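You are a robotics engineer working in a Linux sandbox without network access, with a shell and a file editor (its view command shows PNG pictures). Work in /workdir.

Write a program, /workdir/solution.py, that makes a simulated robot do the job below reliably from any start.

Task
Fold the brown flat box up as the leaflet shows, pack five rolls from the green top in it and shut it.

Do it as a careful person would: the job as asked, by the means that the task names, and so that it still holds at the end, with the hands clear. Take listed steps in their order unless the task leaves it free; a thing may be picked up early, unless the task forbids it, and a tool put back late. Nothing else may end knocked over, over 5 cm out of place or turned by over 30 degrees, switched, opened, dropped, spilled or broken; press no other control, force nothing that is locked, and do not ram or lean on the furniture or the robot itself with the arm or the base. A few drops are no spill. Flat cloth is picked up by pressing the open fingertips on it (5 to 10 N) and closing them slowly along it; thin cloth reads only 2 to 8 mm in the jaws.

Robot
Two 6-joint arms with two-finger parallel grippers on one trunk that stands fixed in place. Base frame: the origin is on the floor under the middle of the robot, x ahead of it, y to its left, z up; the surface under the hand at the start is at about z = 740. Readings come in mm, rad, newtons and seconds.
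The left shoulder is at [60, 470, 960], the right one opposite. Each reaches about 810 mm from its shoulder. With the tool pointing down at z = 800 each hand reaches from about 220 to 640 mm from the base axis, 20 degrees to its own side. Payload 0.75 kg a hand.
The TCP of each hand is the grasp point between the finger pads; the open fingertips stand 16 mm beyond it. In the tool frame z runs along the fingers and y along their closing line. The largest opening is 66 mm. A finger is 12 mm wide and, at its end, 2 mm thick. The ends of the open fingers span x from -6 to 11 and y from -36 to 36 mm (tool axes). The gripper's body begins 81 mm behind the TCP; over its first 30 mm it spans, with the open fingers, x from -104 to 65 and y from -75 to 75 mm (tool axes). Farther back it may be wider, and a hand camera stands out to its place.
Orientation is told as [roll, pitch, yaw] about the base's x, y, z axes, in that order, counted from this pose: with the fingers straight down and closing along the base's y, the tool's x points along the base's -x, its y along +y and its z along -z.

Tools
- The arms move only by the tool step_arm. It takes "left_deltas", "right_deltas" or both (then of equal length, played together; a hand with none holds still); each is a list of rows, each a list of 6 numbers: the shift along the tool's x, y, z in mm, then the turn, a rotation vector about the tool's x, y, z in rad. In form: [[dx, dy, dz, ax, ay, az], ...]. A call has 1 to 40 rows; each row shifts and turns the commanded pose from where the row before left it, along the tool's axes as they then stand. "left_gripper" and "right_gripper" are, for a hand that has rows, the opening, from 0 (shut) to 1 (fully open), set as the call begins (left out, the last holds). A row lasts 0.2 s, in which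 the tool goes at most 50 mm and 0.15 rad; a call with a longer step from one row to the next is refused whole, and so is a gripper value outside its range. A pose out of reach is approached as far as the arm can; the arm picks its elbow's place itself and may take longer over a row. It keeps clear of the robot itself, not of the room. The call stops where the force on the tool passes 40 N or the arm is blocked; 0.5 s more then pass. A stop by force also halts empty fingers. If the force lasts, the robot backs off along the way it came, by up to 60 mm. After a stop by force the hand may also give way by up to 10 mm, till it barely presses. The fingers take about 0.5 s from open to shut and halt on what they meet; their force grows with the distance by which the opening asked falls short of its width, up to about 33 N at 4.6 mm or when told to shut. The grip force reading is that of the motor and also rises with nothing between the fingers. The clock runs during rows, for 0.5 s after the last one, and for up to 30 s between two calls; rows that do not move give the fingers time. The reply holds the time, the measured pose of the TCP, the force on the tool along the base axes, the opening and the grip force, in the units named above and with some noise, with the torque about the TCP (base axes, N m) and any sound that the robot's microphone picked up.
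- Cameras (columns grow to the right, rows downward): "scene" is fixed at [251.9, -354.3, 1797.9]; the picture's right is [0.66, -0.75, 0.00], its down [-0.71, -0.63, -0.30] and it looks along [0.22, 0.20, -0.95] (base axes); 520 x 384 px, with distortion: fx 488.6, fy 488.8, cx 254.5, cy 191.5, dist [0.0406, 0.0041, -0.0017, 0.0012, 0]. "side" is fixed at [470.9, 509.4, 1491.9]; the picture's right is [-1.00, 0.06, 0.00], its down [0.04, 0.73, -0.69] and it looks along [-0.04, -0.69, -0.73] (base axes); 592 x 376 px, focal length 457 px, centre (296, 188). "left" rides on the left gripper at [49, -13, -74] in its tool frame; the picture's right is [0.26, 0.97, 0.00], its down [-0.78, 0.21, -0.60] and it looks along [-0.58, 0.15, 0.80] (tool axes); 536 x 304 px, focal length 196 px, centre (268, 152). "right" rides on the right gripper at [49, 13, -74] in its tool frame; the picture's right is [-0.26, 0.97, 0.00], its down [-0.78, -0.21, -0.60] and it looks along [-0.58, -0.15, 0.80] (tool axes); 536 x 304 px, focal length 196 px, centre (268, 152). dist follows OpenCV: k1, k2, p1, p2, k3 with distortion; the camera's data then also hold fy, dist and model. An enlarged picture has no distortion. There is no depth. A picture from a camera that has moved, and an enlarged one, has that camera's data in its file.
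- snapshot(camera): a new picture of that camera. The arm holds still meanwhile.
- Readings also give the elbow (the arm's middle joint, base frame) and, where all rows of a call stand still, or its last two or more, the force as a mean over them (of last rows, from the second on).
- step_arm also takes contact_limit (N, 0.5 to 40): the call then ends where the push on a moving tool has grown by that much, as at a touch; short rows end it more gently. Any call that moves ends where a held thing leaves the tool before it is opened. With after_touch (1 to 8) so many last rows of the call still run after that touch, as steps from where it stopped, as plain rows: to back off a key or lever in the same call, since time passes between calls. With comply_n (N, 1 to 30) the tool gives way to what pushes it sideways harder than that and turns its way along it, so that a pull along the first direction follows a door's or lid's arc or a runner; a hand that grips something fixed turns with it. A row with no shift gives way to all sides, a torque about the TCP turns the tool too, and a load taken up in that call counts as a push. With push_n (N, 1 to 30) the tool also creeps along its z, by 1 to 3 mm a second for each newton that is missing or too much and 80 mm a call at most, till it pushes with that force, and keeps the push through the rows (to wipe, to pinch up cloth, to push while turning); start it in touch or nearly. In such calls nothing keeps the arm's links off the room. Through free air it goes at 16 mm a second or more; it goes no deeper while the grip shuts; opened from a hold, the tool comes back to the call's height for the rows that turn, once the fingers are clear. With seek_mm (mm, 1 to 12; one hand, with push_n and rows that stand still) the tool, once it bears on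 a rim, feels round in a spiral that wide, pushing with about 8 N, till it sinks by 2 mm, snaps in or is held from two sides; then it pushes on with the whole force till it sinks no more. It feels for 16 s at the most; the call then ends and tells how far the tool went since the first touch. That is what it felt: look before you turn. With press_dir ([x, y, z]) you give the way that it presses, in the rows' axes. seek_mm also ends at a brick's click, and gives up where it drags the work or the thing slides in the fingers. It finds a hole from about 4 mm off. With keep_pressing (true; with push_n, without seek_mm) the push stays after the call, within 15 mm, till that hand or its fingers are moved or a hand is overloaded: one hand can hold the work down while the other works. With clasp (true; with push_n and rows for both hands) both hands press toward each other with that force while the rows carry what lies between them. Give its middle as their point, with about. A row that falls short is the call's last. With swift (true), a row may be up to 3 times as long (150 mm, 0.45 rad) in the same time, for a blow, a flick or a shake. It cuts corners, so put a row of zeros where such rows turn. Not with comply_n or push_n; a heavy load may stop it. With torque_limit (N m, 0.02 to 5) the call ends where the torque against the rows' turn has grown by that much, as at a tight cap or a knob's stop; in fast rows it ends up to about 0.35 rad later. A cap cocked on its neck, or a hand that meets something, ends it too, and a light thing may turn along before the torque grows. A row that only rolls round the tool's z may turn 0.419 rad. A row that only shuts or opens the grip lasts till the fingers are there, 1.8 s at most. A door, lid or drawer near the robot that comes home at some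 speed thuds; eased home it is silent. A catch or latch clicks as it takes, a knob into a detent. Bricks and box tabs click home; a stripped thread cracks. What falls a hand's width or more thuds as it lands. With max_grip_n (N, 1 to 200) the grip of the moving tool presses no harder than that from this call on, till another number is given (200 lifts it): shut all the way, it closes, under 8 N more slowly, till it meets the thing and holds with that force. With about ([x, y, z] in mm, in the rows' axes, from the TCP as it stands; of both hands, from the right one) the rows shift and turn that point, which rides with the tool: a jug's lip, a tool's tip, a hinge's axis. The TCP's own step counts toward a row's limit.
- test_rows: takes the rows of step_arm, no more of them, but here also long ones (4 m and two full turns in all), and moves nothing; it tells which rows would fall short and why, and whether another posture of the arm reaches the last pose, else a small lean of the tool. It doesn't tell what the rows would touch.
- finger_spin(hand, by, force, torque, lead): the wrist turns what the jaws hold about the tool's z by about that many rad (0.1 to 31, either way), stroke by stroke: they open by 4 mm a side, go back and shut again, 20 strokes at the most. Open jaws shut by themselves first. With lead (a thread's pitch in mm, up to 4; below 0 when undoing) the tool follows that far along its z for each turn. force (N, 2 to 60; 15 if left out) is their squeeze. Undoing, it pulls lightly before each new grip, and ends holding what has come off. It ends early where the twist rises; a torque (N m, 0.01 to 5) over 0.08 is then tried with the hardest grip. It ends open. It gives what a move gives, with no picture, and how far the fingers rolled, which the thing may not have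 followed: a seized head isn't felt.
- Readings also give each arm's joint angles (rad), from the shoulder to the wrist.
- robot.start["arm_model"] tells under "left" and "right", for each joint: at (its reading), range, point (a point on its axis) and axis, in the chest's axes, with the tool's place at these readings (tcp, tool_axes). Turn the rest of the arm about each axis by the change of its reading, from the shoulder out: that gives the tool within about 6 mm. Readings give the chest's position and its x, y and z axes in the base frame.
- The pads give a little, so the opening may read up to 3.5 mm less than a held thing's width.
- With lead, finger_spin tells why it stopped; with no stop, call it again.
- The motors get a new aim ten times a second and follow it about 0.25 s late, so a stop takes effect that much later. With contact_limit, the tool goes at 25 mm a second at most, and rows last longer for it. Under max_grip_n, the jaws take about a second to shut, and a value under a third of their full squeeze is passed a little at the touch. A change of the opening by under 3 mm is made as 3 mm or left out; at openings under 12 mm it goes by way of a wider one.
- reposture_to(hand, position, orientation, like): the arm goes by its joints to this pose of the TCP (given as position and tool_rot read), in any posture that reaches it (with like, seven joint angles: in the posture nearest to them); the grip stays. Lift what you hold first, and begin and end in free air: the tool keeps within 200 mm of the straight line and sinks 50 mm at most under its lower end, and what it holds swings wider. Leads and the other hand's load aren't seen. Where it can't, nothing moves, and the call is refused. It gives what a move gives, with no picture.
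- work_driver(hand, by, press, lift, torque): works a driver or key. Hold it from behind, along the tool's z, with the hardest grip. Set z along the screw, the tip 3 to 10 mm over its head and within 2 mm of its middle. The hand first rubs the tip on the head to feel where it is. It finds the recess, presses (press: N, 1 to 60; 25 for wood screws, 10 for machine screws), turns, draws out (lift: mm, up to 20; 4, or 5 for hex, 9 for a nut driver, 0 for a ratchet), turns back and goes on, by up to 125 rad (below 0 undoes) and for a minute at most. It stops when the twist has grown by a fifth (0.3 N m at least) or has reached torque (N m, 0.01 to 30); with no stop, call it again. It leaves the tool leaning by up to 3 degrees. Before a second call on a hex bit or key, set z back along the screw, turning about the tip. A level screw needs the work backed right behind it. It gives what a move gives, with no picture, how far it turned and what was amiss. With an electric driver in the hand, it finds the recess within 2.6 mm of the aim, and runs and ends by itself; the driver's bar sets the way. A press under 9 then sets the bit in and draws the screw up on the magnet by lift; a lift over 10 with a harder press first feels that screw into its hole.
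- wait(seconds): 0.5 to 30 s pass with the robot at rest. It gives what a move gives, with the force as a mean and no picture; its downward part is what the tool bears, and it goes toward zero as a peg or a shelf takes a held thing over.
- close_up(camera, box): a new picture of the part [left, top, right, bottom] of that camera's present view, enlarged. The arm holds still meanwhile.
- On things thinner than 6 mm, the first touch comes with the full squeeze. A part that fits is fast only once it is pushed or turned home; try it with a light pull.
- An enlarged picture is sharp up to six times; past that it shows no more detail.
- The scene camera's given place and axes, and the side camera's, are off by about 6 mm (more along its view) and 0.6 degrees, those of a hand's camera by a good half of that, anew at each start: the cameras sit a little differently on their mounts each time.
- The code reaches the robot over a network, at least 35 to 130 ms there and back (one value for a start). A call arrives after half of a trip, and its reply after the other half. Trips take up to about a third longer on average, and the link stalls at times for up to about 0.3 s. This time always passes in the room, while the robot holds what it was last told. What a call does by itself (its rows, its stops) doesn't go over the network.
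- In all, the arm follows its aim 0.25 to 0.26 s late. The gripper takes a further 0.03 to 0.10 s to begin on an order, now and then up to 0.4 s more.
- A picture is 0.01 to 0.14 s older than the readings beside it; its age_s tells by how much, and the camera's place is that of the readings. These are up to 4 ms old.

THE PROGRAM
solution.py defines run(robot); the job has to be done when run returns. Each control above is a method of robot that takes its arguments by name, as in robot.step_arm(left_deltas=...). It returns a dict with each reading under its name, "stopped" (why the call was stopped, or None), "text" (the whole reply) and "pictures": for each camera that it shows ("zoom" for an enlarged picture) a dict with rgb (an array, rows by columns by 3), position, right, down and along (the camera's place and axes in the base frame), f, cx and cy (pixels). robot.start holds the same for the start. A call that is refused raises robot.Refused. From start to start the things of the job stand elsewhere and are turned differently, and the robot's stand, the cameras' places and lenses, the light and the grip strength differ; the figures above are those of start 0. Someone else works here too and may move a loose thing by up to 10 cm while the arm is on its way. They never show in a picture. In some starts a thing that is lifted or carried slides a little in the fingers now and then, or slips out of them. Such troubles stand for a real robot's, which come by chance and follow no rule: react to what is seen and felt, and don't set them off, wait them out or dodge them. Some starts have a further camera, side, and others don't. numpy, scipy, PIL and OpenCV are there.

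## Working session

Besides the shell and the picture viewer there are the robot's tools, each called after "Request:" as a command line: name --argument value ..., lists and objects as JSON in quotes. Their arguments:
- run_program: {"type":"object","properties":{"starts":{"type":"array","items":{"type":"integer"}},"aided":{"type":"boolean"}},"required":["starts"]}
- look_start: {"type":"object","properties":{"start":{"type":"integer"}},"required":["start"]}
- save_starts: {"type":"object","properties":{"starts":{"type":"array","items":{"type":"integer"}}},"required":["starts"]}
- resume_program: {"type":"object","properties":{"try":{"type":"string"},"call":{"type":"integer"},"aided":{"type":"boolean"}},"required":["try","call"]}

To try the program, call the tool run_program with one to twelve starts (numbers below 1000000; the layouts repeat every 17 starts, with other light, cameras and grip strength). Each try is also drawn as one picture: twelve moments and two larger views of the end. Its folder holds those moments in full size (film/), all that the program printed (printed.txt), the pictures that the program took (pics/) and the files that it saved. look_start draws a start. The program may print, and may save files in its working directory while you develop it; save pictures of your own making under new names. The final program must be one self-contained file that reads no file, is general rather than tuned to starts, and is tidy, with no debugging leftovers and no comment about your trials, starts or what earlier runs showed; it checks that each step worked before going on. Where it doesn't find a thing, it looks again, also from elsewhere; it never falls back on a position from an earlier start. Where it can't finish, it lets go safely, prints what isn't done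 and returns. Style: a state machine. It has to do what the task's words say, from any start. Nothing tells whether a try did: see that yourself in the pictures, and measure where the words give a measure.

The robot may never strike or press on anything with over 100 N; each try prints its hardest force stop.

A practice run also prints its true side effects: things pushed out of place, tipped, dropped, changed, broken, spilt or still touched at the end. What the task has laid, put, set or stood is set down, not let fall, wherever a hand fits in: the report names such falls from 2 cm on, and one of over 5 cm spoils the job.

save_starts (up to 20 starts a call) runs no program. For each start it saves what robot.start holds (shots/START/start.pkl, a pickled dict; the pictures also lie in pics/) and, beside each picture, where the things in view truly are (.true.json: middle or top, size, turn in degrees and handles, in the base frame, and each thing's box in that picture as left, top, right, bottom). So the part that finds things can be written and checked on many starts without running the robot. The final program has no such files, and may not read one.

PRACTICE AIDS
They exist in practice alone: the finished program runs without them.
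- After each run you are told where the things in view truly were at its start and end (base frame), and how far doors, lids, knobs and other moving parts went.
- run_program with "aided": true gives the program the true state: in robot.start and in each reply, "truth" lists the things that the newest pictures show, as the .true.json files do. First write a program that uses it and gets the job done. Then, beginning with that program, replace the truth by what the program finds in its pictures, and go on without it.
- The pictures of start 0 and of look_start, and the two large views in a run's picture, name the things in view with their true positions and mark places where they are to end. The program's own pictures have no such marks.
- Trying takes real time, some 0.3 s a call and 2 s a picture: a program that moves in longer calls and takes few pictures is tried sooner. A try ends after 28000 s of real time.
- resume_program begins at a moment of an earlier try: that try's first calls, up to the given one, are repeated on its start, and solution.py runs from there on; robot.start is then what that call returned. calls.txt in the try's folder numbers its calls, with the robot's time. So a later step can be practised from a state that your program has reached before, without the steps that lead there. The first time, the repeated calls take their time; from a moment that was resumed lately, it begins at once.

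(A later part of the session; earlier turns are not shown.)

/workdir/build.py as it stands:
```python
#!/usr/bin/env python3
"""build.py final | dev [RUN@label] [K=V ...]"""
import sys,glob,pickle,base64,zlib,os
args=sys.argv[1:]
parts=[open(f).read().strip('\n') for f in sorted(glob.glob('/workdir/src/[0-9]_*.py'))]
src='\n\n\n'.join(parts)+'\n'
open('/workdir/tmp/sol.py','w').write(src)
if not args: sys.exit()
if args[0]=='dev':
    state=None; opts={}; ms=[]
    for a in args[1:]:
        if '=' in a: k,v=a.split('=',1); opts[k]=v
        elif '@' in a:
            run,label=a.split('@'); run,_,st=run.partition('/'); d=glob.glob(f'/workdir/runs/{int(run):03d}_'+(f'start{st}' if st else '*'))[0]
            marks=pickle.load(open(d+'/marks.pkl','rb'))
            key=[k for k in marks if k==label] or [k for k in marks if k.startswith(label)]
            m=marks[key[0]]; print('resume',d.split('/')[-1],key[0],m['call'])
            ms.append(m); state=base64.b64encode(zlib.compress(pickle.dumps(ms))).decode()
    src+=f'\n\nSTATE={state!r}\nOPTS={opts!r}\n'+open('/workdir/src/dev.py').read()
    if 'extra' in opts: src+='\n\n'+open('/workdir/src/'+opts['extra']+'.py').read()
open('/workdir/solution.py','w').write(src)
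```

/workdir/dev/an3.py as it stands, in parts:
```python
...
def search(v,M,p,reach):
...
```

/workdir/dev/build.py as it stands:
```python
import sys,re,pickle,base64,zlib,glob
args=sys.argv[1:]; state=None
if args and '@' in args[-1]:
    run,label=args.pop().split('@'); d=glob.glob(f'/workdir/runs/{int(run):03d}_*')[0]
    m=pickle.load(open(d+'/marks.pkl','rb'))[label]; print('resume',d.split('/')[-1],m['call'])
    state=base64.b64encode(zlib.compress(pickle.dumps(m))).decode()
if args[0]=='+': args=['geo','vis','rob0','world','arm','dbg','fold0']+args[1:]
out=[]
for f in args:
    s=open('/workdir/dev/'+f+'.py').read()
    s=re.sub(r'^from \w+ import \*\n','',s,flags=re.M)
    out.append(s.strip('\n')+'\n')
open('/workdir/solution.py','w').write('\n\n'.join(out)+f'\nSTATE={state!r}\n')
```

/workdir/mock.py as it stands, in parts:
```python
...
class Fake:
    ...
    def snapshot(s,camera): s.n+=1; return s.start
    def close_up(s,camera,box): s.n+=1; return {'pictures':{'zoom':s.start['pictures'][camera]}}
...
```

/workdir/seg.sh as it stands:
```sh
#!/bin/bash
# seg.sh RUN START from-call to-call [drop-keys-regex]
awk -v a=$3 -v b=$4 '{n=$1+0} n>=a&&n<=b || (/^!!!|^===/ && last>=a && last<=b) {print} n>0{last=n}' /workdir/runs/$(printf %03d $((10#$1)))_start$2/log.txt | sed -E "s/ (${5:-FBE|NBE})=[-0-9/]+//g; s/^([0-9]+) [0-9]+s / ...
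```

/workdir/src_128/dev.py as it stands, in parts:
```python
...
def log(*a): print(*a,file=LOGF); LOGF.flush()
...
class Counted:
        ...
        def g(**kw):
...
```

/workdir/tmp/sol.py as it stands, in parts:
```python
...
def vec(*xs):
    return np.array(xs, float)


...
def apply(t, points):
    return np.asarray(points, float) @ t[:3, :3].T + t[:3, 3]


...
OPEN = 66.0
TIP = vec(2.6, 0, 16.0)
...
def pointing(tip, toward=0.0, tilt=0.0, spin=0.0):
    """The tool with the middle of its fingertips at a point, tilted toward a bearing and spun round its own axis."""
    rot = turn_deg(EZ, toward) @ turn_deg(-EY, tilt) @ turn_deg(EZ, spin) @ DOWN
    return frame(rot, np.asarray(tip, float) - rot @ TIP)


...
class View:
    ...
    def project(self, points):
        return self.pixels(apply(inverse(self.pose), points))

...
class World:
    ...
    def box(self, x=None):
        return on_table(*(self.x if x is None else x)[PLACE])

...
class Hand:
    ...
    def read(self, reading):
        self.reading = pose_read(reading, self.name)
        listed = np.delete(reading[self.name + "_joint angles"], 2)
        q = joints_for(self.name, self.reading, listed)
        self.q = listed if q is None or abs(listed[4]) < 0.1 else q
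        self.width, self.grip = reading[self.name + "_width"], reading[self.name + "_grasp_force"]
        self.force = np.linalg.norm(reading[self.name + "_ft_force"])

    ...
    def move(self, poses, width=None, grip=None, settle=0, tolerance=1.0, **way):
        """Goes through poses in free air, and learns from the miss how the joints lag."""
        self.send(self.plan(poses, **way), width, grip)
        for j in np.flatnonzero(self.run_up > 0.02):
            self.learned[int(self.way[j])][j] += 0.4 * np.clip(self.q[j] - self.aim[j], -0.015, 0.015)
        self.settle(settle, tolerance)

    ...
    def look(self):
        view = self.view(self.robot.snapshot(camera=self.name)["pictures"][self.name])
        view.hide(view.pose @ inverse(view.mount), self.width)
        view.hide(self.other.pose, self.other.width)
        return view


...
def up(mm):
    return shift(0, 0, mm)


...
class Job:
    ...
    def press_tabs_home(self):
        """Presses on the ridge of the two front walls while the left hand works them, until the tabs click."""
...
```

```bash
cd /workdir; ./seg.sh 134 232 470 520 "FBE|NBE|NFE|FFE" 170; cat src/1_geometry.py
```

```text
473 press_tabs_home R8 tip 91,69,113 miss 3,2,13 w66 g0 F-16,-14,0 | back=1 FS=88 front=90 inner=109 NS=88 rim=71 box 385 -89 -3 UP 744 1 
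474 SEE right press_tabs_home FAIL clash 0.43 0.1s box 398 -88 -2.2 err [13.4  0.8  0.8] 
474 SEE right press_tabs_home ok clash 0.02 0.2s box 381 -90 -2.5 err [-3.7 -1.   0.5] rim=65/71
475 press_tabs_home R7 tip 92,81,73 miss 4,1,9 w0 g22 F3,2,5 | back=1 FS=88 front=90 inner=109 NS=88 rim=71 box 385 -89 -3 UP 744 1 
476 press_tabs_home R1 tip 88,80,64 miss 0,0,1 w0 g22 F3,2,4 | back=1 FS=88 front=90 inner=109 NS=88 rim=71 box 385 -89 -3 UP 744 1 
477 press_tabs_home R8 tip 89,79,58 miss 1,-1,2 w0 g22 F-4,-2,10 | FS=88 front=90 inner=109 NS=88 rim=71 box 382 -90 -4 UP 745 2 
478 press_tabs_home R7 tip 88,77,58 miss 0,-2,2 w0 g22 F-8,-2,19 | FS=88 front=90 inner=109 NS=88 rim=72 box 381 -91 -4 UP 745 2 
479 work_walls L4 tip -47,80,12 miss -7,-2,-8 w9 g29 F-5,11,13 | FS=89 front=90 inner=103 NS=89 rim=78 box 381 -91 -4 
480 work_walls L4 tip -47,81,11 miss -7,-3,-8 w12 g32 F-5,18,10 | FS=89 front=90 inner=100 NS=89 rim=80 box 381 -92 -4 [heard: click, click]
481 work_walls L2 tip -47,84,13 miss -6,-0,-7 w22 g0 F-9,18,11 | FS=89 front=90 inner=100 NS=89 rim=81 box 382 -93 -3 
482 work_walls L3 tip -47,85,16 miss -7,5,-21 w23 g0 F11,-18,-14 | FS=89 front=90 inner=99 NS=89 rim=82 box 381 -93 -4 UP 746 2 
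483 press_tabs_home R7 tip 90,53,125 miss 3,1,13 w0 g22 F11,11,-4 | back=-1 FS=89 front=90 inner=98 NS=89 rim=82 box 383 -95 -3 UP 755 3 
484 press_tabs_home R2 tip 91,21,123 miss 3,1,7 w0 g22 F14,11,-2 | FS=89 front=90 inner=98 NS=89 rim=82 box 384 -95 -2 UP 755 3 
485 let_front_go L2 tip -46,81,27 miss -6,1,-10 w34 g0 F4,-6,-5 | FS=89 front=90 inner=98 NS=89 rim=82 box 386 -99 -1 UP 755 3 
486 let_front_go L3 tip -46,81,94 miss -6,0,-8 w34 g0 F6,-10,-6 | back=-2 FS=89 front=90 inner=98 NS=89 rim=82 box 385 -101 -1 UP 821 3 
487 look_at_front L8 tip -52,122,118 miss -7,-2,-6 w66 g0 F10,-13,-5 | back=-2 FS=89 front=90 inner=98 NS=89 rim=82 box 376 -76 -2 UP 837 24 
488 SEE left look_at_front ok clash 0.09 0.7s box 386 -94 4.2 err [  9.9 -17.6   6.2] front=76/90 rim=45/82 inner=18/98
!!! SETBACK lock the front wall has not locked lock:1885
489 park L16 tip -50,525,244 miss -0,-4,-0 w66 g0 F9,-4,0 | FS=89 FW=1 front=90 inner=98 NS=89 rim=82 box 339 316 2 UP 955 28 
490 park R22 tip -122,-497,246 miss 3,2,2 w66 g0 F-7,6,-5 | back=-3 FS=89 front=90 inner=98 NS=89 rim=82 box 338 318 2 UP 954 28 
491 SEE scene locate FAIL clash 0.53 0.2s box 352 340 1.2 err [14.  22.  -0.8] front=76/90 rim=45/82 inner=18/98
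492 SEE scene recover FAIL clash 0.67 1.0s box 352 340 1.2 err [14.  22.  -1.8] front=76/90 rim=45/82 inner=18/98 FS=89/89 NS=89/89
=== MARK front_wall.492 real 26
!!! SETBACK front_wall a pose is out of the right hand's reach travel:952 <- bring <- front_wall:1858
493 SEE scene locate FAIL clash 0.53 0.2s box 352 340 1.2 err [14.  22.  -1.8] front=76/90 rim=45/82 inner=18/98
494 SEE scene recover FAIL clash 0.67 0.8s box 352 340 1.2 err [14.  22.  -1.8] front=76/90 rim=45/82 inner=18/98
=== MARK front_wall.494 real 29
!!! SETBACK front_wall a pose is out of the right hand's reach travel:952 <- bring <- front_wall:1858
"""Folds a flat mailer box, packs five rolls into it and shuts it.

The box's frame has its origin under the middle of the base panel. Its x runs to the "far" side wall and its y to the
front wall. Folds are in degrees from flat, lengths in mm.
"""
import collections
import contextlib
import copy
import math
import re

import cv2
import numpy as np
from scipy.spatial.transform import Rotation


class Setback(Exception):
    """A step did not go as it should."""


# ---------------------------------------------------------------------------------------------------------- frames

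DOWN = np.diag([-1.0, 1.0, -1.0])
EX, EY, EZ = np.eye(3)
TABLE_Z = 740.0


def vec(*xs):
    return np.array(xs, float)


def unit(v):
    return np.asarray(v, float) / np.linalg.norm(v)


def sin(degrees):
    return math.sin(math.radians(degrees))


def cos(degrees):
    return math.cos(math.radians(degrees))


def xz(degrees):
    return vec(cos(degrees), 0, sin(degrees))


def bearing(v):
    return math.degrees(math.atan2(v[1], v[0]))


def nearest(points, to, within=math.inf):
    """The point nearest to another, or that one itself if none lies within a distance of it."""
    near = [point for point in points if np.linalg.norm(point - to) < within]
    return min(near, key=lambda point: np.linalg.norm(point - to), default=to)


def turn(rotvec):
    return cv2.Rodrigues(np.asarray(rotvec, float))[0]


def turn_deg(axis, degrees):
    return turn(unit(axis) * math.radians(degrees))


def rotvec_of(rot):
    return Rotation.from_matrix(rot).as_rotvec()


def frame(rot=None, pos=None):
    t = np.eye(4)
    if rot is not None:
        t[:3, :3] = rot
    if pos is not None:
        t[:3, 3] = pos
    return t


def inverse(t):
    return frame(t[:3, :3].T, -t[:3, :3].T @ t[:3, 3])


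def apply(t, points):
    return np.asarray(points, float) @ t[:3, :3].T + t[:3, 3]


def about(point, rot):
    point = np.asarray(point, float)
    return frame(rot, point - rot @ point)


def shift(*xyz):
    return frame(pos=vec(*xyz))


def nudge(x):
    return frame(turn(x[3:6]), x[:3])


def on_table(x, y, yaw=0.0):
    return frame(turn(EZ * yaw), vec(x, y, TABLE_Z))


def between(a, b, t):
    return frame(a[:3, :3] @ turn(t * rotvec_of(a[:3, :3].T @ b[:3, :3])), a[:3, 3] + t * (b[:3, 3] - a[:3, 3]))


def apart(a, b):
    """Distance and angle between two poses."""
    d = inverse(a) @ b
    return np.linalg.norm(d[:3, 3]), math.degrees(np.linalg.norm(rotvec_of(d[:3, :3])))


def spaced(poses, step, twist):
    """The path through the poses, without the first, in steps of at most so many mm and rad."""
    out = []
    for a, b in zip(poses, poses[1:]):
        mm, degrees = apart(a, b)
        n = max(1, math.ceil(max(mm / step, math.radians(degrees) / twist) - 1e-6))
        out += [between(a, b, (i + 1) / n) for i in range(n)]
    return out


# ------------------------------------------------------------------------------------------------------------- box

CARD, HALF = 2.7, 1.35
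WALL, RIM, LID = 52.9, 7.0, 153.8
FLAP_LENGTH = {"near side": 53.2, "far side": 53.2, "near wing": 44.7, "far wing": 44.7, "tuck": 45.1, "rim": 57.5}
ROLL_RADIUS, ROLL_HEIGHT, ROLLS = 27.0, 20.0, 5


def mirrored(half):
    return half + [(-x, y) for x, y in reversed(half)]


def make_panels():
    """For each panel of the flat blank: its parent, a point of its crease, the crease's axis and its outline."""
    panels = {
        "base": (None, (0, 0), (1, 0), mirrored([(106.5, -81.6), (106.5, 81.6)])),
        "front": ("base", (0, 81.6), (1, 0), mirrored([(108.0, 81.6), (108.0, 134.5)])),
        "rim": ("front", (0, 134.5), (1, 0), mirrored([(103.8, 134.5), (103.8, 141.5)])),
        "inner": ("rim", (0, 141.5), (1, 0), mirrored([(103.6, 141.5), (100.9, 192.0)])),
        "back": ("base", (0, -81.6), (-1, 0), mirrored([(106.6, -134.4), (106.6, -81.6)])),
        "lid": ("back", (0, -134.4), (-1, 0), mirrored([(102.6, -288.4), (102.6, -134.4)])),
        "tuck": ("lid", (0, -288.2), (-1, 0), mirrored([(85.8, -333.3), (97.6, -288.2)])),
    }
    wall = [(106.5, -79.0), (159.7, -79.0), (159.7, 79.0), (106.5, 79.0)]
    ear = [(109.7, 78.2), (157.7, 78.2), (157.7, 118.2), (147.7, 137.9), (109.7, 137.9)]
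    wing = [(102.2, -280.9), (146.9, -264.1), (146.9, -190.6), (138.1, -173.0), (129.2, -159.5), (120.2, -149.6),
            (111.3, -143.5), (102.2, -141.3)]
    for s, side in ((1, "far"), (-1, "near")):
        panels[side + " side"] = ("base", (s * 106.5, 0), (0, -s), [(s * x, y) for x, y in wall][::s])
        for e, end in ((1, "front"), (-1, "back")):
            outline = [(s * x, e * y) for x, y in ear][::s * e]
            panels[f"{side} {end} ear"] = (side + " side", (0, e * 78.2), (e, 0), outline)
        panels[side + " wing"] = ("lid", (s * 102.2, 0), (0, -s), [(s * x, y) for x, y in wing][::s])
    return panels


PANELS = make_panels()
HINGES = [name for name in PANELS if name != "base"]
CORNERS = {name: np.array([(x, y, z) for z in (-CARD / 2, CARD / 2) for x, y in panel[3]])
           for name, panel in PANELS.items()}


def panel_frames(folds):
    frames = {"base": shift(0, 0, CARD / 2)}
    for name in HINGES:
        parent, point, axis, _ = PANELS[name]
        frames[name] = frames[parent] @ about(vec(*point, 0), turn(vec(*axis, 0) * math.radians(folds.get(name, 0))))
    return frames


def carried_by(hinges):
    """The panels that move with these hinges."""
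    moving = set(hinges)
    for name in HINGES:
        if PANELS[name][0] in moving:
            moving.add(name)
    return moving


def crease_frame(name, along=0.0):
    """A frame on a crease of the flat blank: x points out over the flap, z up."""
    _, point, axis, _ = PANELS[name]
    a = vec(*axis, 0)
    return frame(np.column_stack([np.cross(EZ, a), -a, EZ]), vec(*point, CARD / 2) + np.abs(a) * along)


# ------------------------------------------------------------------------------------------------------------- arm

UPPER, FORE, HAND, CROOK, SHOULDER_STOP = 305.9, 300.0, 199.7, 0.1974, 1.2217
SHOULDER = {"left": vec(60, 470, 960), "right": vec(60, -470, 960)}
OPEN = 66.0
TIP = vec(2.6, 0, 16.0)


def arm_frames(hand, q):
    """Frames of the six links; the last is the TCP."""
    s = 1.0 if hand == "right" else -1.0
    t1 = frame(turn(EZ * s * q[0]), SHOULDER[hand])
    t2 = t1 @ frame(turn(EY * q[1]))
    t3 = t2 @ shift(UPPER * math.sin(CROOK), 0, UPPER * math.cos(CROOK)) @ frame(turn(EY * q[2]))
    t4 = t3 @ shift(0, 0, FORE) @ frame(turn(EZ * s * q[3]))
    t5 = t4 @ frame(turn(EY * q[4]))
    t6 = t5 @ frame(turn(EZ * s * q[5])) @ shift(0, 0, HAND)
    return t1, t2, t3, t4, t5, t6


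def wrist_from_shoulder(hand, tool):
    return tool[:3, 3] - HAND * tool[:3, 2] - SHOULDER[hand]


def joints_for(hand, tool, near=None):
    """Joint angles for a pose of the TCP, or None where it is out of reach."""
    s = 1.0 if hand == "right" else -1.0
    w = wrist_from_shoulder(hand, tool)
    d = np.linalg.norm(w)
    if not 60 < d < UPPER + FORE - 0.5:
        return None
    azimuth = math.atan2(w[1], w[0])
    lean = math.atan2(math.hypot(w[0], w[1]), w[2]) - math.acos((UPPER ** 2 + d * d - FORE ** 2) / (2 * UPPER * d))
    bend = math.pi - math.acos((UPPER ** 2 + FORE ** 2 - d * d) / (2 * UPPER * FORE))
    r = (turn(EZ * azimuth) @ turn(EY * (lean + bend))).T @ tool[:3, :3]
    pitch = math.acos(np.clip(r[2, 2], -1, 1))
    options = []
    for k in (1, -1):
        roll = math.atan2(k * r[1, 2], k * r[0, 2])
        spin = math.atan2(k * r[2, 1], -k * r[2, 0])
        options.append(vec(s * azimuth, lean - CROOK, bend + CROOK, s * roll, k * pitch, s * spin))
    if near is None:
        return options[0]
    return min(options, key=lambda q: np.abs(q - near)[3:].sum())


def jacobian(hand, q):
    """Shift and turn of the TCP for each radian of each joint."""
    s = 1.0 if hand == "right" else -1.0
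    links = arm_frames(hand, q)
    columns = []
    for link, axis in zip(links, (s * EZ, EY, EY, s * EZ, EY, s * EZ)):
        a = link[:3, :3] @ axis
        columns.append(np.concatenate([np.cross(a, links[-1][:3, 3] - link[:3, 3]), a]))
    return np.array(columns).T


def pointing(tip, toward=0.0, tilt=0.0, spin=0.0):
    """The tool with the middle of its fingertips at a point, tilted toward a bearing and spun round its own axis."""
    rot = turn_deg(EZ, toward) @ turn_deg(-EY, tilt) @ turn_deg(EZ, spin) @ DOWN
    return frame(rot, np.asarray(tip, float) - rot @ TIP)


def spare_reach(hand, tool):
    """How much farther the arm could stretch at a pose."""
    w = wrist_from_shoulder(hand, tool)
    d = np.linalg.norm(w)
    short = min(max(math.acos(w[2] / d) - CROOK - SHOULDER_STOP, 0), 1)
    return UPPER * math.cos(short) + math.sqrt(FORE ** 2 - (UPPER * math.sin(short)) ** 2) - d


def is_handy(hand, tool, spare):
    """Whether the arm reaches a pose with so much to spare and with its wrist bent."""
    return spare_reach(hand, tool) > spare and joints_for(hand, tool)[4] > 0.15


def within_reach(hand, tool, spare=14.0):
    """The pose, tilted about its fingertips as far as the arm needs to get there."""
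    tip = apply(tool, TIP)
    axis = np.cross(tip - SHOULDER[hand], EZ)
    for tilt in range(46):
        tilted = about(tip, turn_deg(axis, tilt)) @ tool
        if spare_reach(hand, tilted) > spare:
            return tilted
    return None
```

```bash
cd /workdir; cat > src/x1.py <<'E'
def experiment(job):
    R=G['robot']
    job.press_tabs_home()
    def zoom(name):
        h=job.right
        v=h.look()
        B=job.world.box(); tip=apply(job.left.pose,TIP)
        pts=[tip+B[:3,:3]@vec(a,-5,b) for a in (-35,35) for b in (-25,15)]
        at=v.project(pts)
        part=np.clip([*at.min(0),*at.max(0)],0,[*v.size]*2)
        p=R.close_up(camera='right',box=[int(x) for x in part])['pictures']['zoom']
        cv2.imwrite(name+'.png',p['rgb'][:,:,::-1])
    job.right.move([job.world.box() @ pointing(vec(0,-40,100),90,40,180)],OPEN)
    zoom('a')
    job.right.move([job.world.box() @ pointing(vec(60,0,100),130,40,180)],OPEN)
    zoom('b')
    job.left.move([up(60) @ job.left.goal])
    job.right.move([job.world.box() @ pointing(vec(40,-40,170),110,40,180)],OPEN)
    zoom('c')
    p=R.snapshot(camera='left')['pictures']['left']; cv2.imwrite('d.png',p['rgb'][:,:,::-1])
E
./build.py dev 127/232@lock.472 truth=0 extra=x1
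```

```text
resume 127_start232 lock.472 472
```

Request:
resume_program --try "127_start232" --call 472 --aided true

```text
start 232: the program ran to its end; ended at 785 s after 25 calls; force stops 0; side effects: band box is still touched; band box inner is still touched; picture: runs/135_start232/film.png
truly, at the start (base frame, mm): brown flat box middle [411.0, -333.0, 741.0], turned -154.0 degrees; roll middle [450.0, 52.0, 750.0], turned 51.0 degrees; brown flat box inside top [411.0, -335.0, 743.0], turned -154.0 degrees; roll middle [335.0, 18.0, 750.0], turned -39.0 degrees; roll middle [332.0, -74.0, 750.0], turned -115.0 degrees; roll middle [564.0, -101.0, 750.0], turned 132.0 degrees; roll middle [453.0, -73.0, 750.0], turned 11.0 degrees; brown flat box back wall middle [457.0, -431.0, 741.0], turned to -0.0 degrees (shut 90.0, open 0.0); brown flat box right back ear middle [337.0, -487.0, 741.0], turned to 0.0 degrees (shut 90.0, open 0.0); brown flat box right side middle [291.0, -390.0, 741.0], turned to 0.0 degrees (shut 90.0, open 0.0); brown flat box lid middle [502.0, -524.0, 741.0], turned to 0.0 degrees (shut 90.0, open 0.0); brown flat box right lid wing middle [393.0, -579.0, 741.0], turned to 0.0 degrees (shut 90.0, open 0.0); brown flat box left back ear middle [577.0, -373.0, 741.0], turned to 0.0 degrees (shut 90.0, open 0.0); brown flat box inner wall middle [338.0, -182.0, 741.0], turned to -0.0 degrees (shut 90.0, open 0.0); brown flat box left lid wing middle [614.0, -474.0, 741.0], turned to 0.0 degrees (shut 90.0, open 0.0); brown flat box left side middle [531.0, -275.0, 741.0], turned to 0.0 degrees (shut 90.0, open 0.0)
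truly, at the end (base frame, mm): brown flat box middle [380.0, -98.0, 814.0], turned 177.0 degrees; roll middle [284.0, 178.0, 750.0], turned 46.0 degrees; brown flat box inside top [380.0, -100.0, 815.0], turned 177.0 degrees; roll middle [347.0, 166.0, 750.0], turned -23.0 degrees; roll middle [471.0, 198.0, 750.0], turned 35.0 degrees; roll middle [540.0, 194.0, 750.0], turned -82.0 degrees; roll middle [606.0, 194.0, 750.0], turned 178.0 degrees; brown flat box right front ear middle [310.0, -16.0, 849.0], turned to 89.5 degrees (shut 90.0, open 0.0); brown flat box front wall middle [387.0, -17.0, 841.0], turned to 89.6 degrees (shut 90.0, open 0.0); brown flat box inner wall middle [387.0, -23.0, 842.0], turned to 98.7 degrees (shut 90.0, open 0.0); brown flat box wall top middle [390.0, -20.0, 868.0], turned to 81.8 degrees (shut 90.0, open 0.0); brown flat box right side middle [276.0, -93.0, 852.0], turned to 88.9 degrees (shut 90.0, open 0.0); brown flat box left back ear middle [456.0, -181.0, 832.0], turned to 88.7 degrees (shut 90.0, open 0.0); brown flat box left side middle [489.0, -104.0, 829.0], turned to 88.9 degrees (shut 90.0, open 0.0); brown flat box left front ear middle [464.0, -24.0, 833.0], turned to 89.5 degrees (shut 90.0, open 0.0); brown flat box back wall middle [374.0, -206.0, 813.0], turned to -1.9 degrees (shut 90.0, open 0.0)
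truly, parts that move: brown flat box back wall turns from 90 (shut) to 0 (open) degrees: -0 at the start, -1.9 to 0.9 on the way, -1.9 at the end; brown flat box right back ear turns from 90 (shut) to 0 (open) degrees: 0 at the start, 0 to 87.6 on the way, 87.5 at the end; brown flat box right side turns from 90 (shut) to 0 (open) degrees: 0 at the start, 0 to 88.9 on the way, 88.9 at the end; brown flat box lid turns from 90 (shut) to 0 (open) degrees: 0 at the start, 0 to 0 on the way, 0 at the end; brown flat box right lid wing turns from 90 (shut) to 0 (open) degrees: 0 at the start, 0 to 0 on the way, 0 at the end; brown flat box left back ear turns from 90 (shut) to 0 (open) degrees: 0 at the start, 0 to 88.7 on the way, 88.7 at the end; brown flat box inner wall turns from 90 (shut) to 0 (open) degrees: -0 at the start, -0 to 109.3 on the way, 98.7 at the end; brown flat box left lid wing turns from 90 (shut) to 0 (open) degrees: 0 at the start, 0 to 0 on the way, 0 at the end
```

```bash
cd /workdir; ./seg.sh 135 232 478 520 "FBE|NBE|NFE|FFE" 170;  python3 - <<'E'
import cv2,numpy as np
d='runs/135_start232/'
ims=[cv2.imread(d+n+'.png') for n in 'abcd']
ims=[cv2.resize(i,(640,400)) for i in ims]
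cv2.imwrite('tmp/m.png',np.vstack([np.hstack(ims[:2]),np.hstack(ims[2:])]))
E
```

```text
478 press_tabs_home R8 tip 88,80,58 miss 0,0,2 w0 g22 F-10,-7,10 | FS=88 front=90 inner=109 NS=88 rim=71 box 383 -90 -3 UP 745 2 
479 press_tabs_home R7 tip 88,78,58 miss 0,-1,2 w0 g22 F2,7,19 | FS=88 front=90 inner=109 NS=88 rim=72 box 382 -90 -4 UP 745 2 
480 work_walls L4 tip -47,80,12 miss -6,-2,-8 w9 g29 F-2,9,10 | FS=89 front=90 inner=104 NS=89 rim=77 box 381 -90 -4 
481 work_walls L4 tip -47,80,11 miss -7,-3,-8 w12 g32 F-7,19,12 | FS=89 front=90 inner=100 NS=89 rim=80 box 382 -92 -4 [heard: click, click]
482 work_walls L2 tip -47,83,13 miss -6,-1,-7 w21 g0 F-4,9,11 | FS=89 front=90 inner=100 NS=89 rim=81 box 382 -93 -3 
483 work_walls L3 tip -48,85,17 miss -7,5,-20 w23 g1 F12,-18,-13 | FS=89 front=90 inner=99 NS=89 rim=82 box 381 -92 -4 UP 746 3 
484 press_tabs_home R7 tip 89,54,124 miss 3,2,11 w0 g22 F15,13,-3 | back=-2 FS=89 front=90 inner=99 NS=89 rim=82 box 381 -95 -3 UP 755 4 
485 press_tabs_home R2 tip 89,23,123 miss 1,2,7 w0 g22 F14,12,-2 | back=-2 FS=89 front=90 inner=99 NS=89 rim=82 box 382 -95 -2 UP 755 4 
486 experiment R5 tip 0,-42,103 miss 0,-2,3 w66 g0 F9,5,-5 | back=-2 FS=89 front=90 inner=99 NS=89 rim=82 box 382 -95 -2 UP 755 4 
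489 experiment R7 tip 63,1,107 miss 3,1,7 w66 g0 F-14,-9,2 | back=-2 FS=89 front=90 inner=99 NS=89 rim=82 box 382 -95 -2 UP 755 4 
492 experiment L2 tip -48,81,84 miss -8,1,-13 w22 g0 F1,-0,-9 | back=-2 FS=89 front=90 inner=99 NS=89 rim=82 box 381 -96 -3 UP 810 5 
493 experiment R4 tip 40,-40,173 miss -0,-0,3 w66 g0 F13,8,-3 | back=-2 FS=89 front=90 inner=99 NS=89 rim=82 box 380 -98 -3 UP 814 6 
```

View /workdir/tmp/m.png

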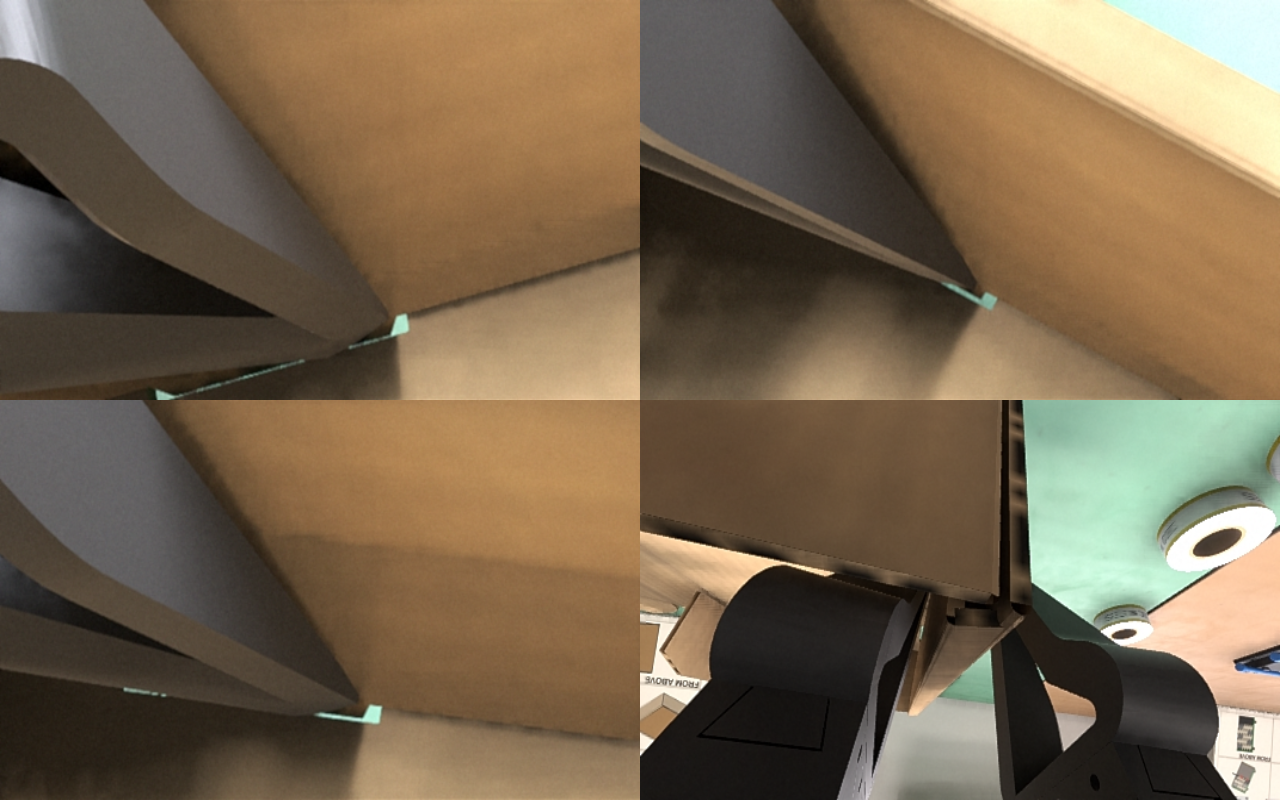

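```bash
cd /workdir; python3 - <<'E'
import glob,re
for d in sorted(glob.glob('runs/1[12][3-7]_start*')):
    L=open(d+'/log.txt').read().split('\n')
    if not any('MARK survey' in l for l in L): continue
    s=''
    for l in L:
        m=re.match(r'\d+ \d+s (squeeze|work_walls|let_front_go):\d+ L(\d+) tip (-?\d+),(-?\d+),(-?\d+) miss \S+ w(\d+) g(\d+)',l)
        if 'MARK lid_flaps' in l: break
        if m and (int(m[7])>10 or m[1]=='let_front_go' and m[2]=='2'):
            r=re.search(r'rim=(\d+)',l)
            s+=f" {m[1][0]}:z{m[5]}w{m[6]}"+(f"r{r[1]}" if r and m[1][0]!='l' else '')+('*'*l.count('click'))
        elif 'click' in l: s+=' '+l.split()[2].split(':')[0][:5]+'*'*l.count('click')
    print(d[5:],s[:170])
E
```

```text
115_start182  s:z17w22r93 s:z18w11r70 w:z14w9r82** l:z8w34
115_start183  s:z32w32r20 s:z29w30r24 s:z28w20r35 s:z20w8r55 w:z12w9r65 w:z11w13r70 work_** w:z16w8r80 l:z17w34
115_start186  s:z20w18r82 s:z17w8r68 w:z16w9r76 w:z16w11r83** l:z9w34
115_start201  s:z18w20r88 s:z17w8r72 w:z11w9r80** l:z9w34
115_start202  s:z20w16r76 s:z18w8r70 w:z17w9r80** l:z9w34
115_start205  s:z16w9r54 w:z15w9r65 w:z14w12r72 w:z13w8r80** l:z13w34
115_start208  s:z14w8r58 w:z13w9r64 w:z13w12r69 w:z13w8r69 w:z13w9r74 w:z12w12r80** l:z10w34
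115_start212  s:z18w20r87 s:z17w8r72 w:z12w9r80** l:z9w34
115_start214  s:z19w17r78 s:z19w8r70 w:z16w9r80** l:z9w34
115_start218  s:z15w8r58 w:z14w9r65 w:z13w11r72 w:z14w8r80** l:z15w34
116_start173 
116_start178 
116_start182 
116_start183 
116_start201 
116_start205 
116_start208 
116_start218 
117_start173  s:z16w22r94 s:z18w10r70 w:z13w9r83** l:z7w34
117_start178  s:z19w20r90 s:z20w8r71 w:z19w9r79 w:z19w11r84** l:z13w34
117_start182  s:z13w8r58 w:z12w9r61 w:z12w12r63 w:z11w9r67 w:z11w9r67 w:z11w12r67 w:z11w9r61 w:z11w9r62 w:z10w12r63 w:z12w9r69 w:z12w9r68 w:z12w12r69 w:z12w9r61 w:z12w9r62 w:z11w12r63
117_start183  s:z19w19r87 s:z16w8r70 w:z15w9r80** l:z13w34
117_start203  s:z17w18r80 s:z17w8r70 w:z16w9r80** l:z7w34
117_start204  s:z18w20r87 s:z17w8r71 w:z15w9r80** l:z8w34
117_start205  s:z19w11r70 w:z15w9r78 w:z15w12r83** l:z10w34
117_start206  s:z16w23r93 s:z16w8r70 w:z15w9r83** l:z9w34
117_start208  s:z20w10r70 w:z16w9r78 w:z16w11r82** l:z10w34
117_start218  s:z18w18r83 s:z19w8r71 w:z17w9r78 w:z17w11r83** l:z9w34
123_start221  s:z17w21r89 s:z17w8r70 w:z15w9r81** l:z8w34
123_start222  s:z20w8r70 w:z19w9r77 w:z19w12r82** l:z17w34
123_start223  s:z19w17r78 s:z18w8r69 w:z17w9r76 w:z16w11r83** l:z11w34
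123_start224  s:z18w21r91 s:z18w8r71 w:z16w9r79 w:z16w11r84** l:z9w34
123_start225  s:z20w20r86 s:z18w8r70 w:z17w9r79 w:z16w12r83** l:z10w34
123_start226 
123_start227  s:z18w20r87 s:z18w8r71 w:z14w9r83** l:z9w34
123_start228  s:z17w22r94 s:z16w12r70 w:z12w9r83** l:z7w34
123_start229  s:z17w23r89 s:z18w8r70 w:z17w9r84** l:z14w34
123_start230  s:z20w9r70 w:z18w9r80** l:z12w34
127_start231  s:z17w22r93 s:z19w10r70 w:z13w9r80** l:z9w34
127_start232  s:z16w8r71 w:z12w9r79 w:z11w13r82** l:z14w33 l:z22w34
127_start233  s:z16w21r87 s:z17w8r71 w:z16w9r82** l:z7w34
127_start234  s:z21w18r83 s:z17w8r72 w:z11w9r80** l:z8w34
127_start235  s:z18w18r82 s:z18w8r71 w:z16w9r79 w:z16w11r85** l:z8w34
127_start236  s:z19w8r70 w:z16w9r79 w:z15w12r83** l:z10w34
127_start237  s:z18w18r83 s:z17w8r70 w:z16w9r80** l:z10w34
127_start243  s:z17w21r89 s:z18w8r71 w:z17w9r82** l:z8w34
```

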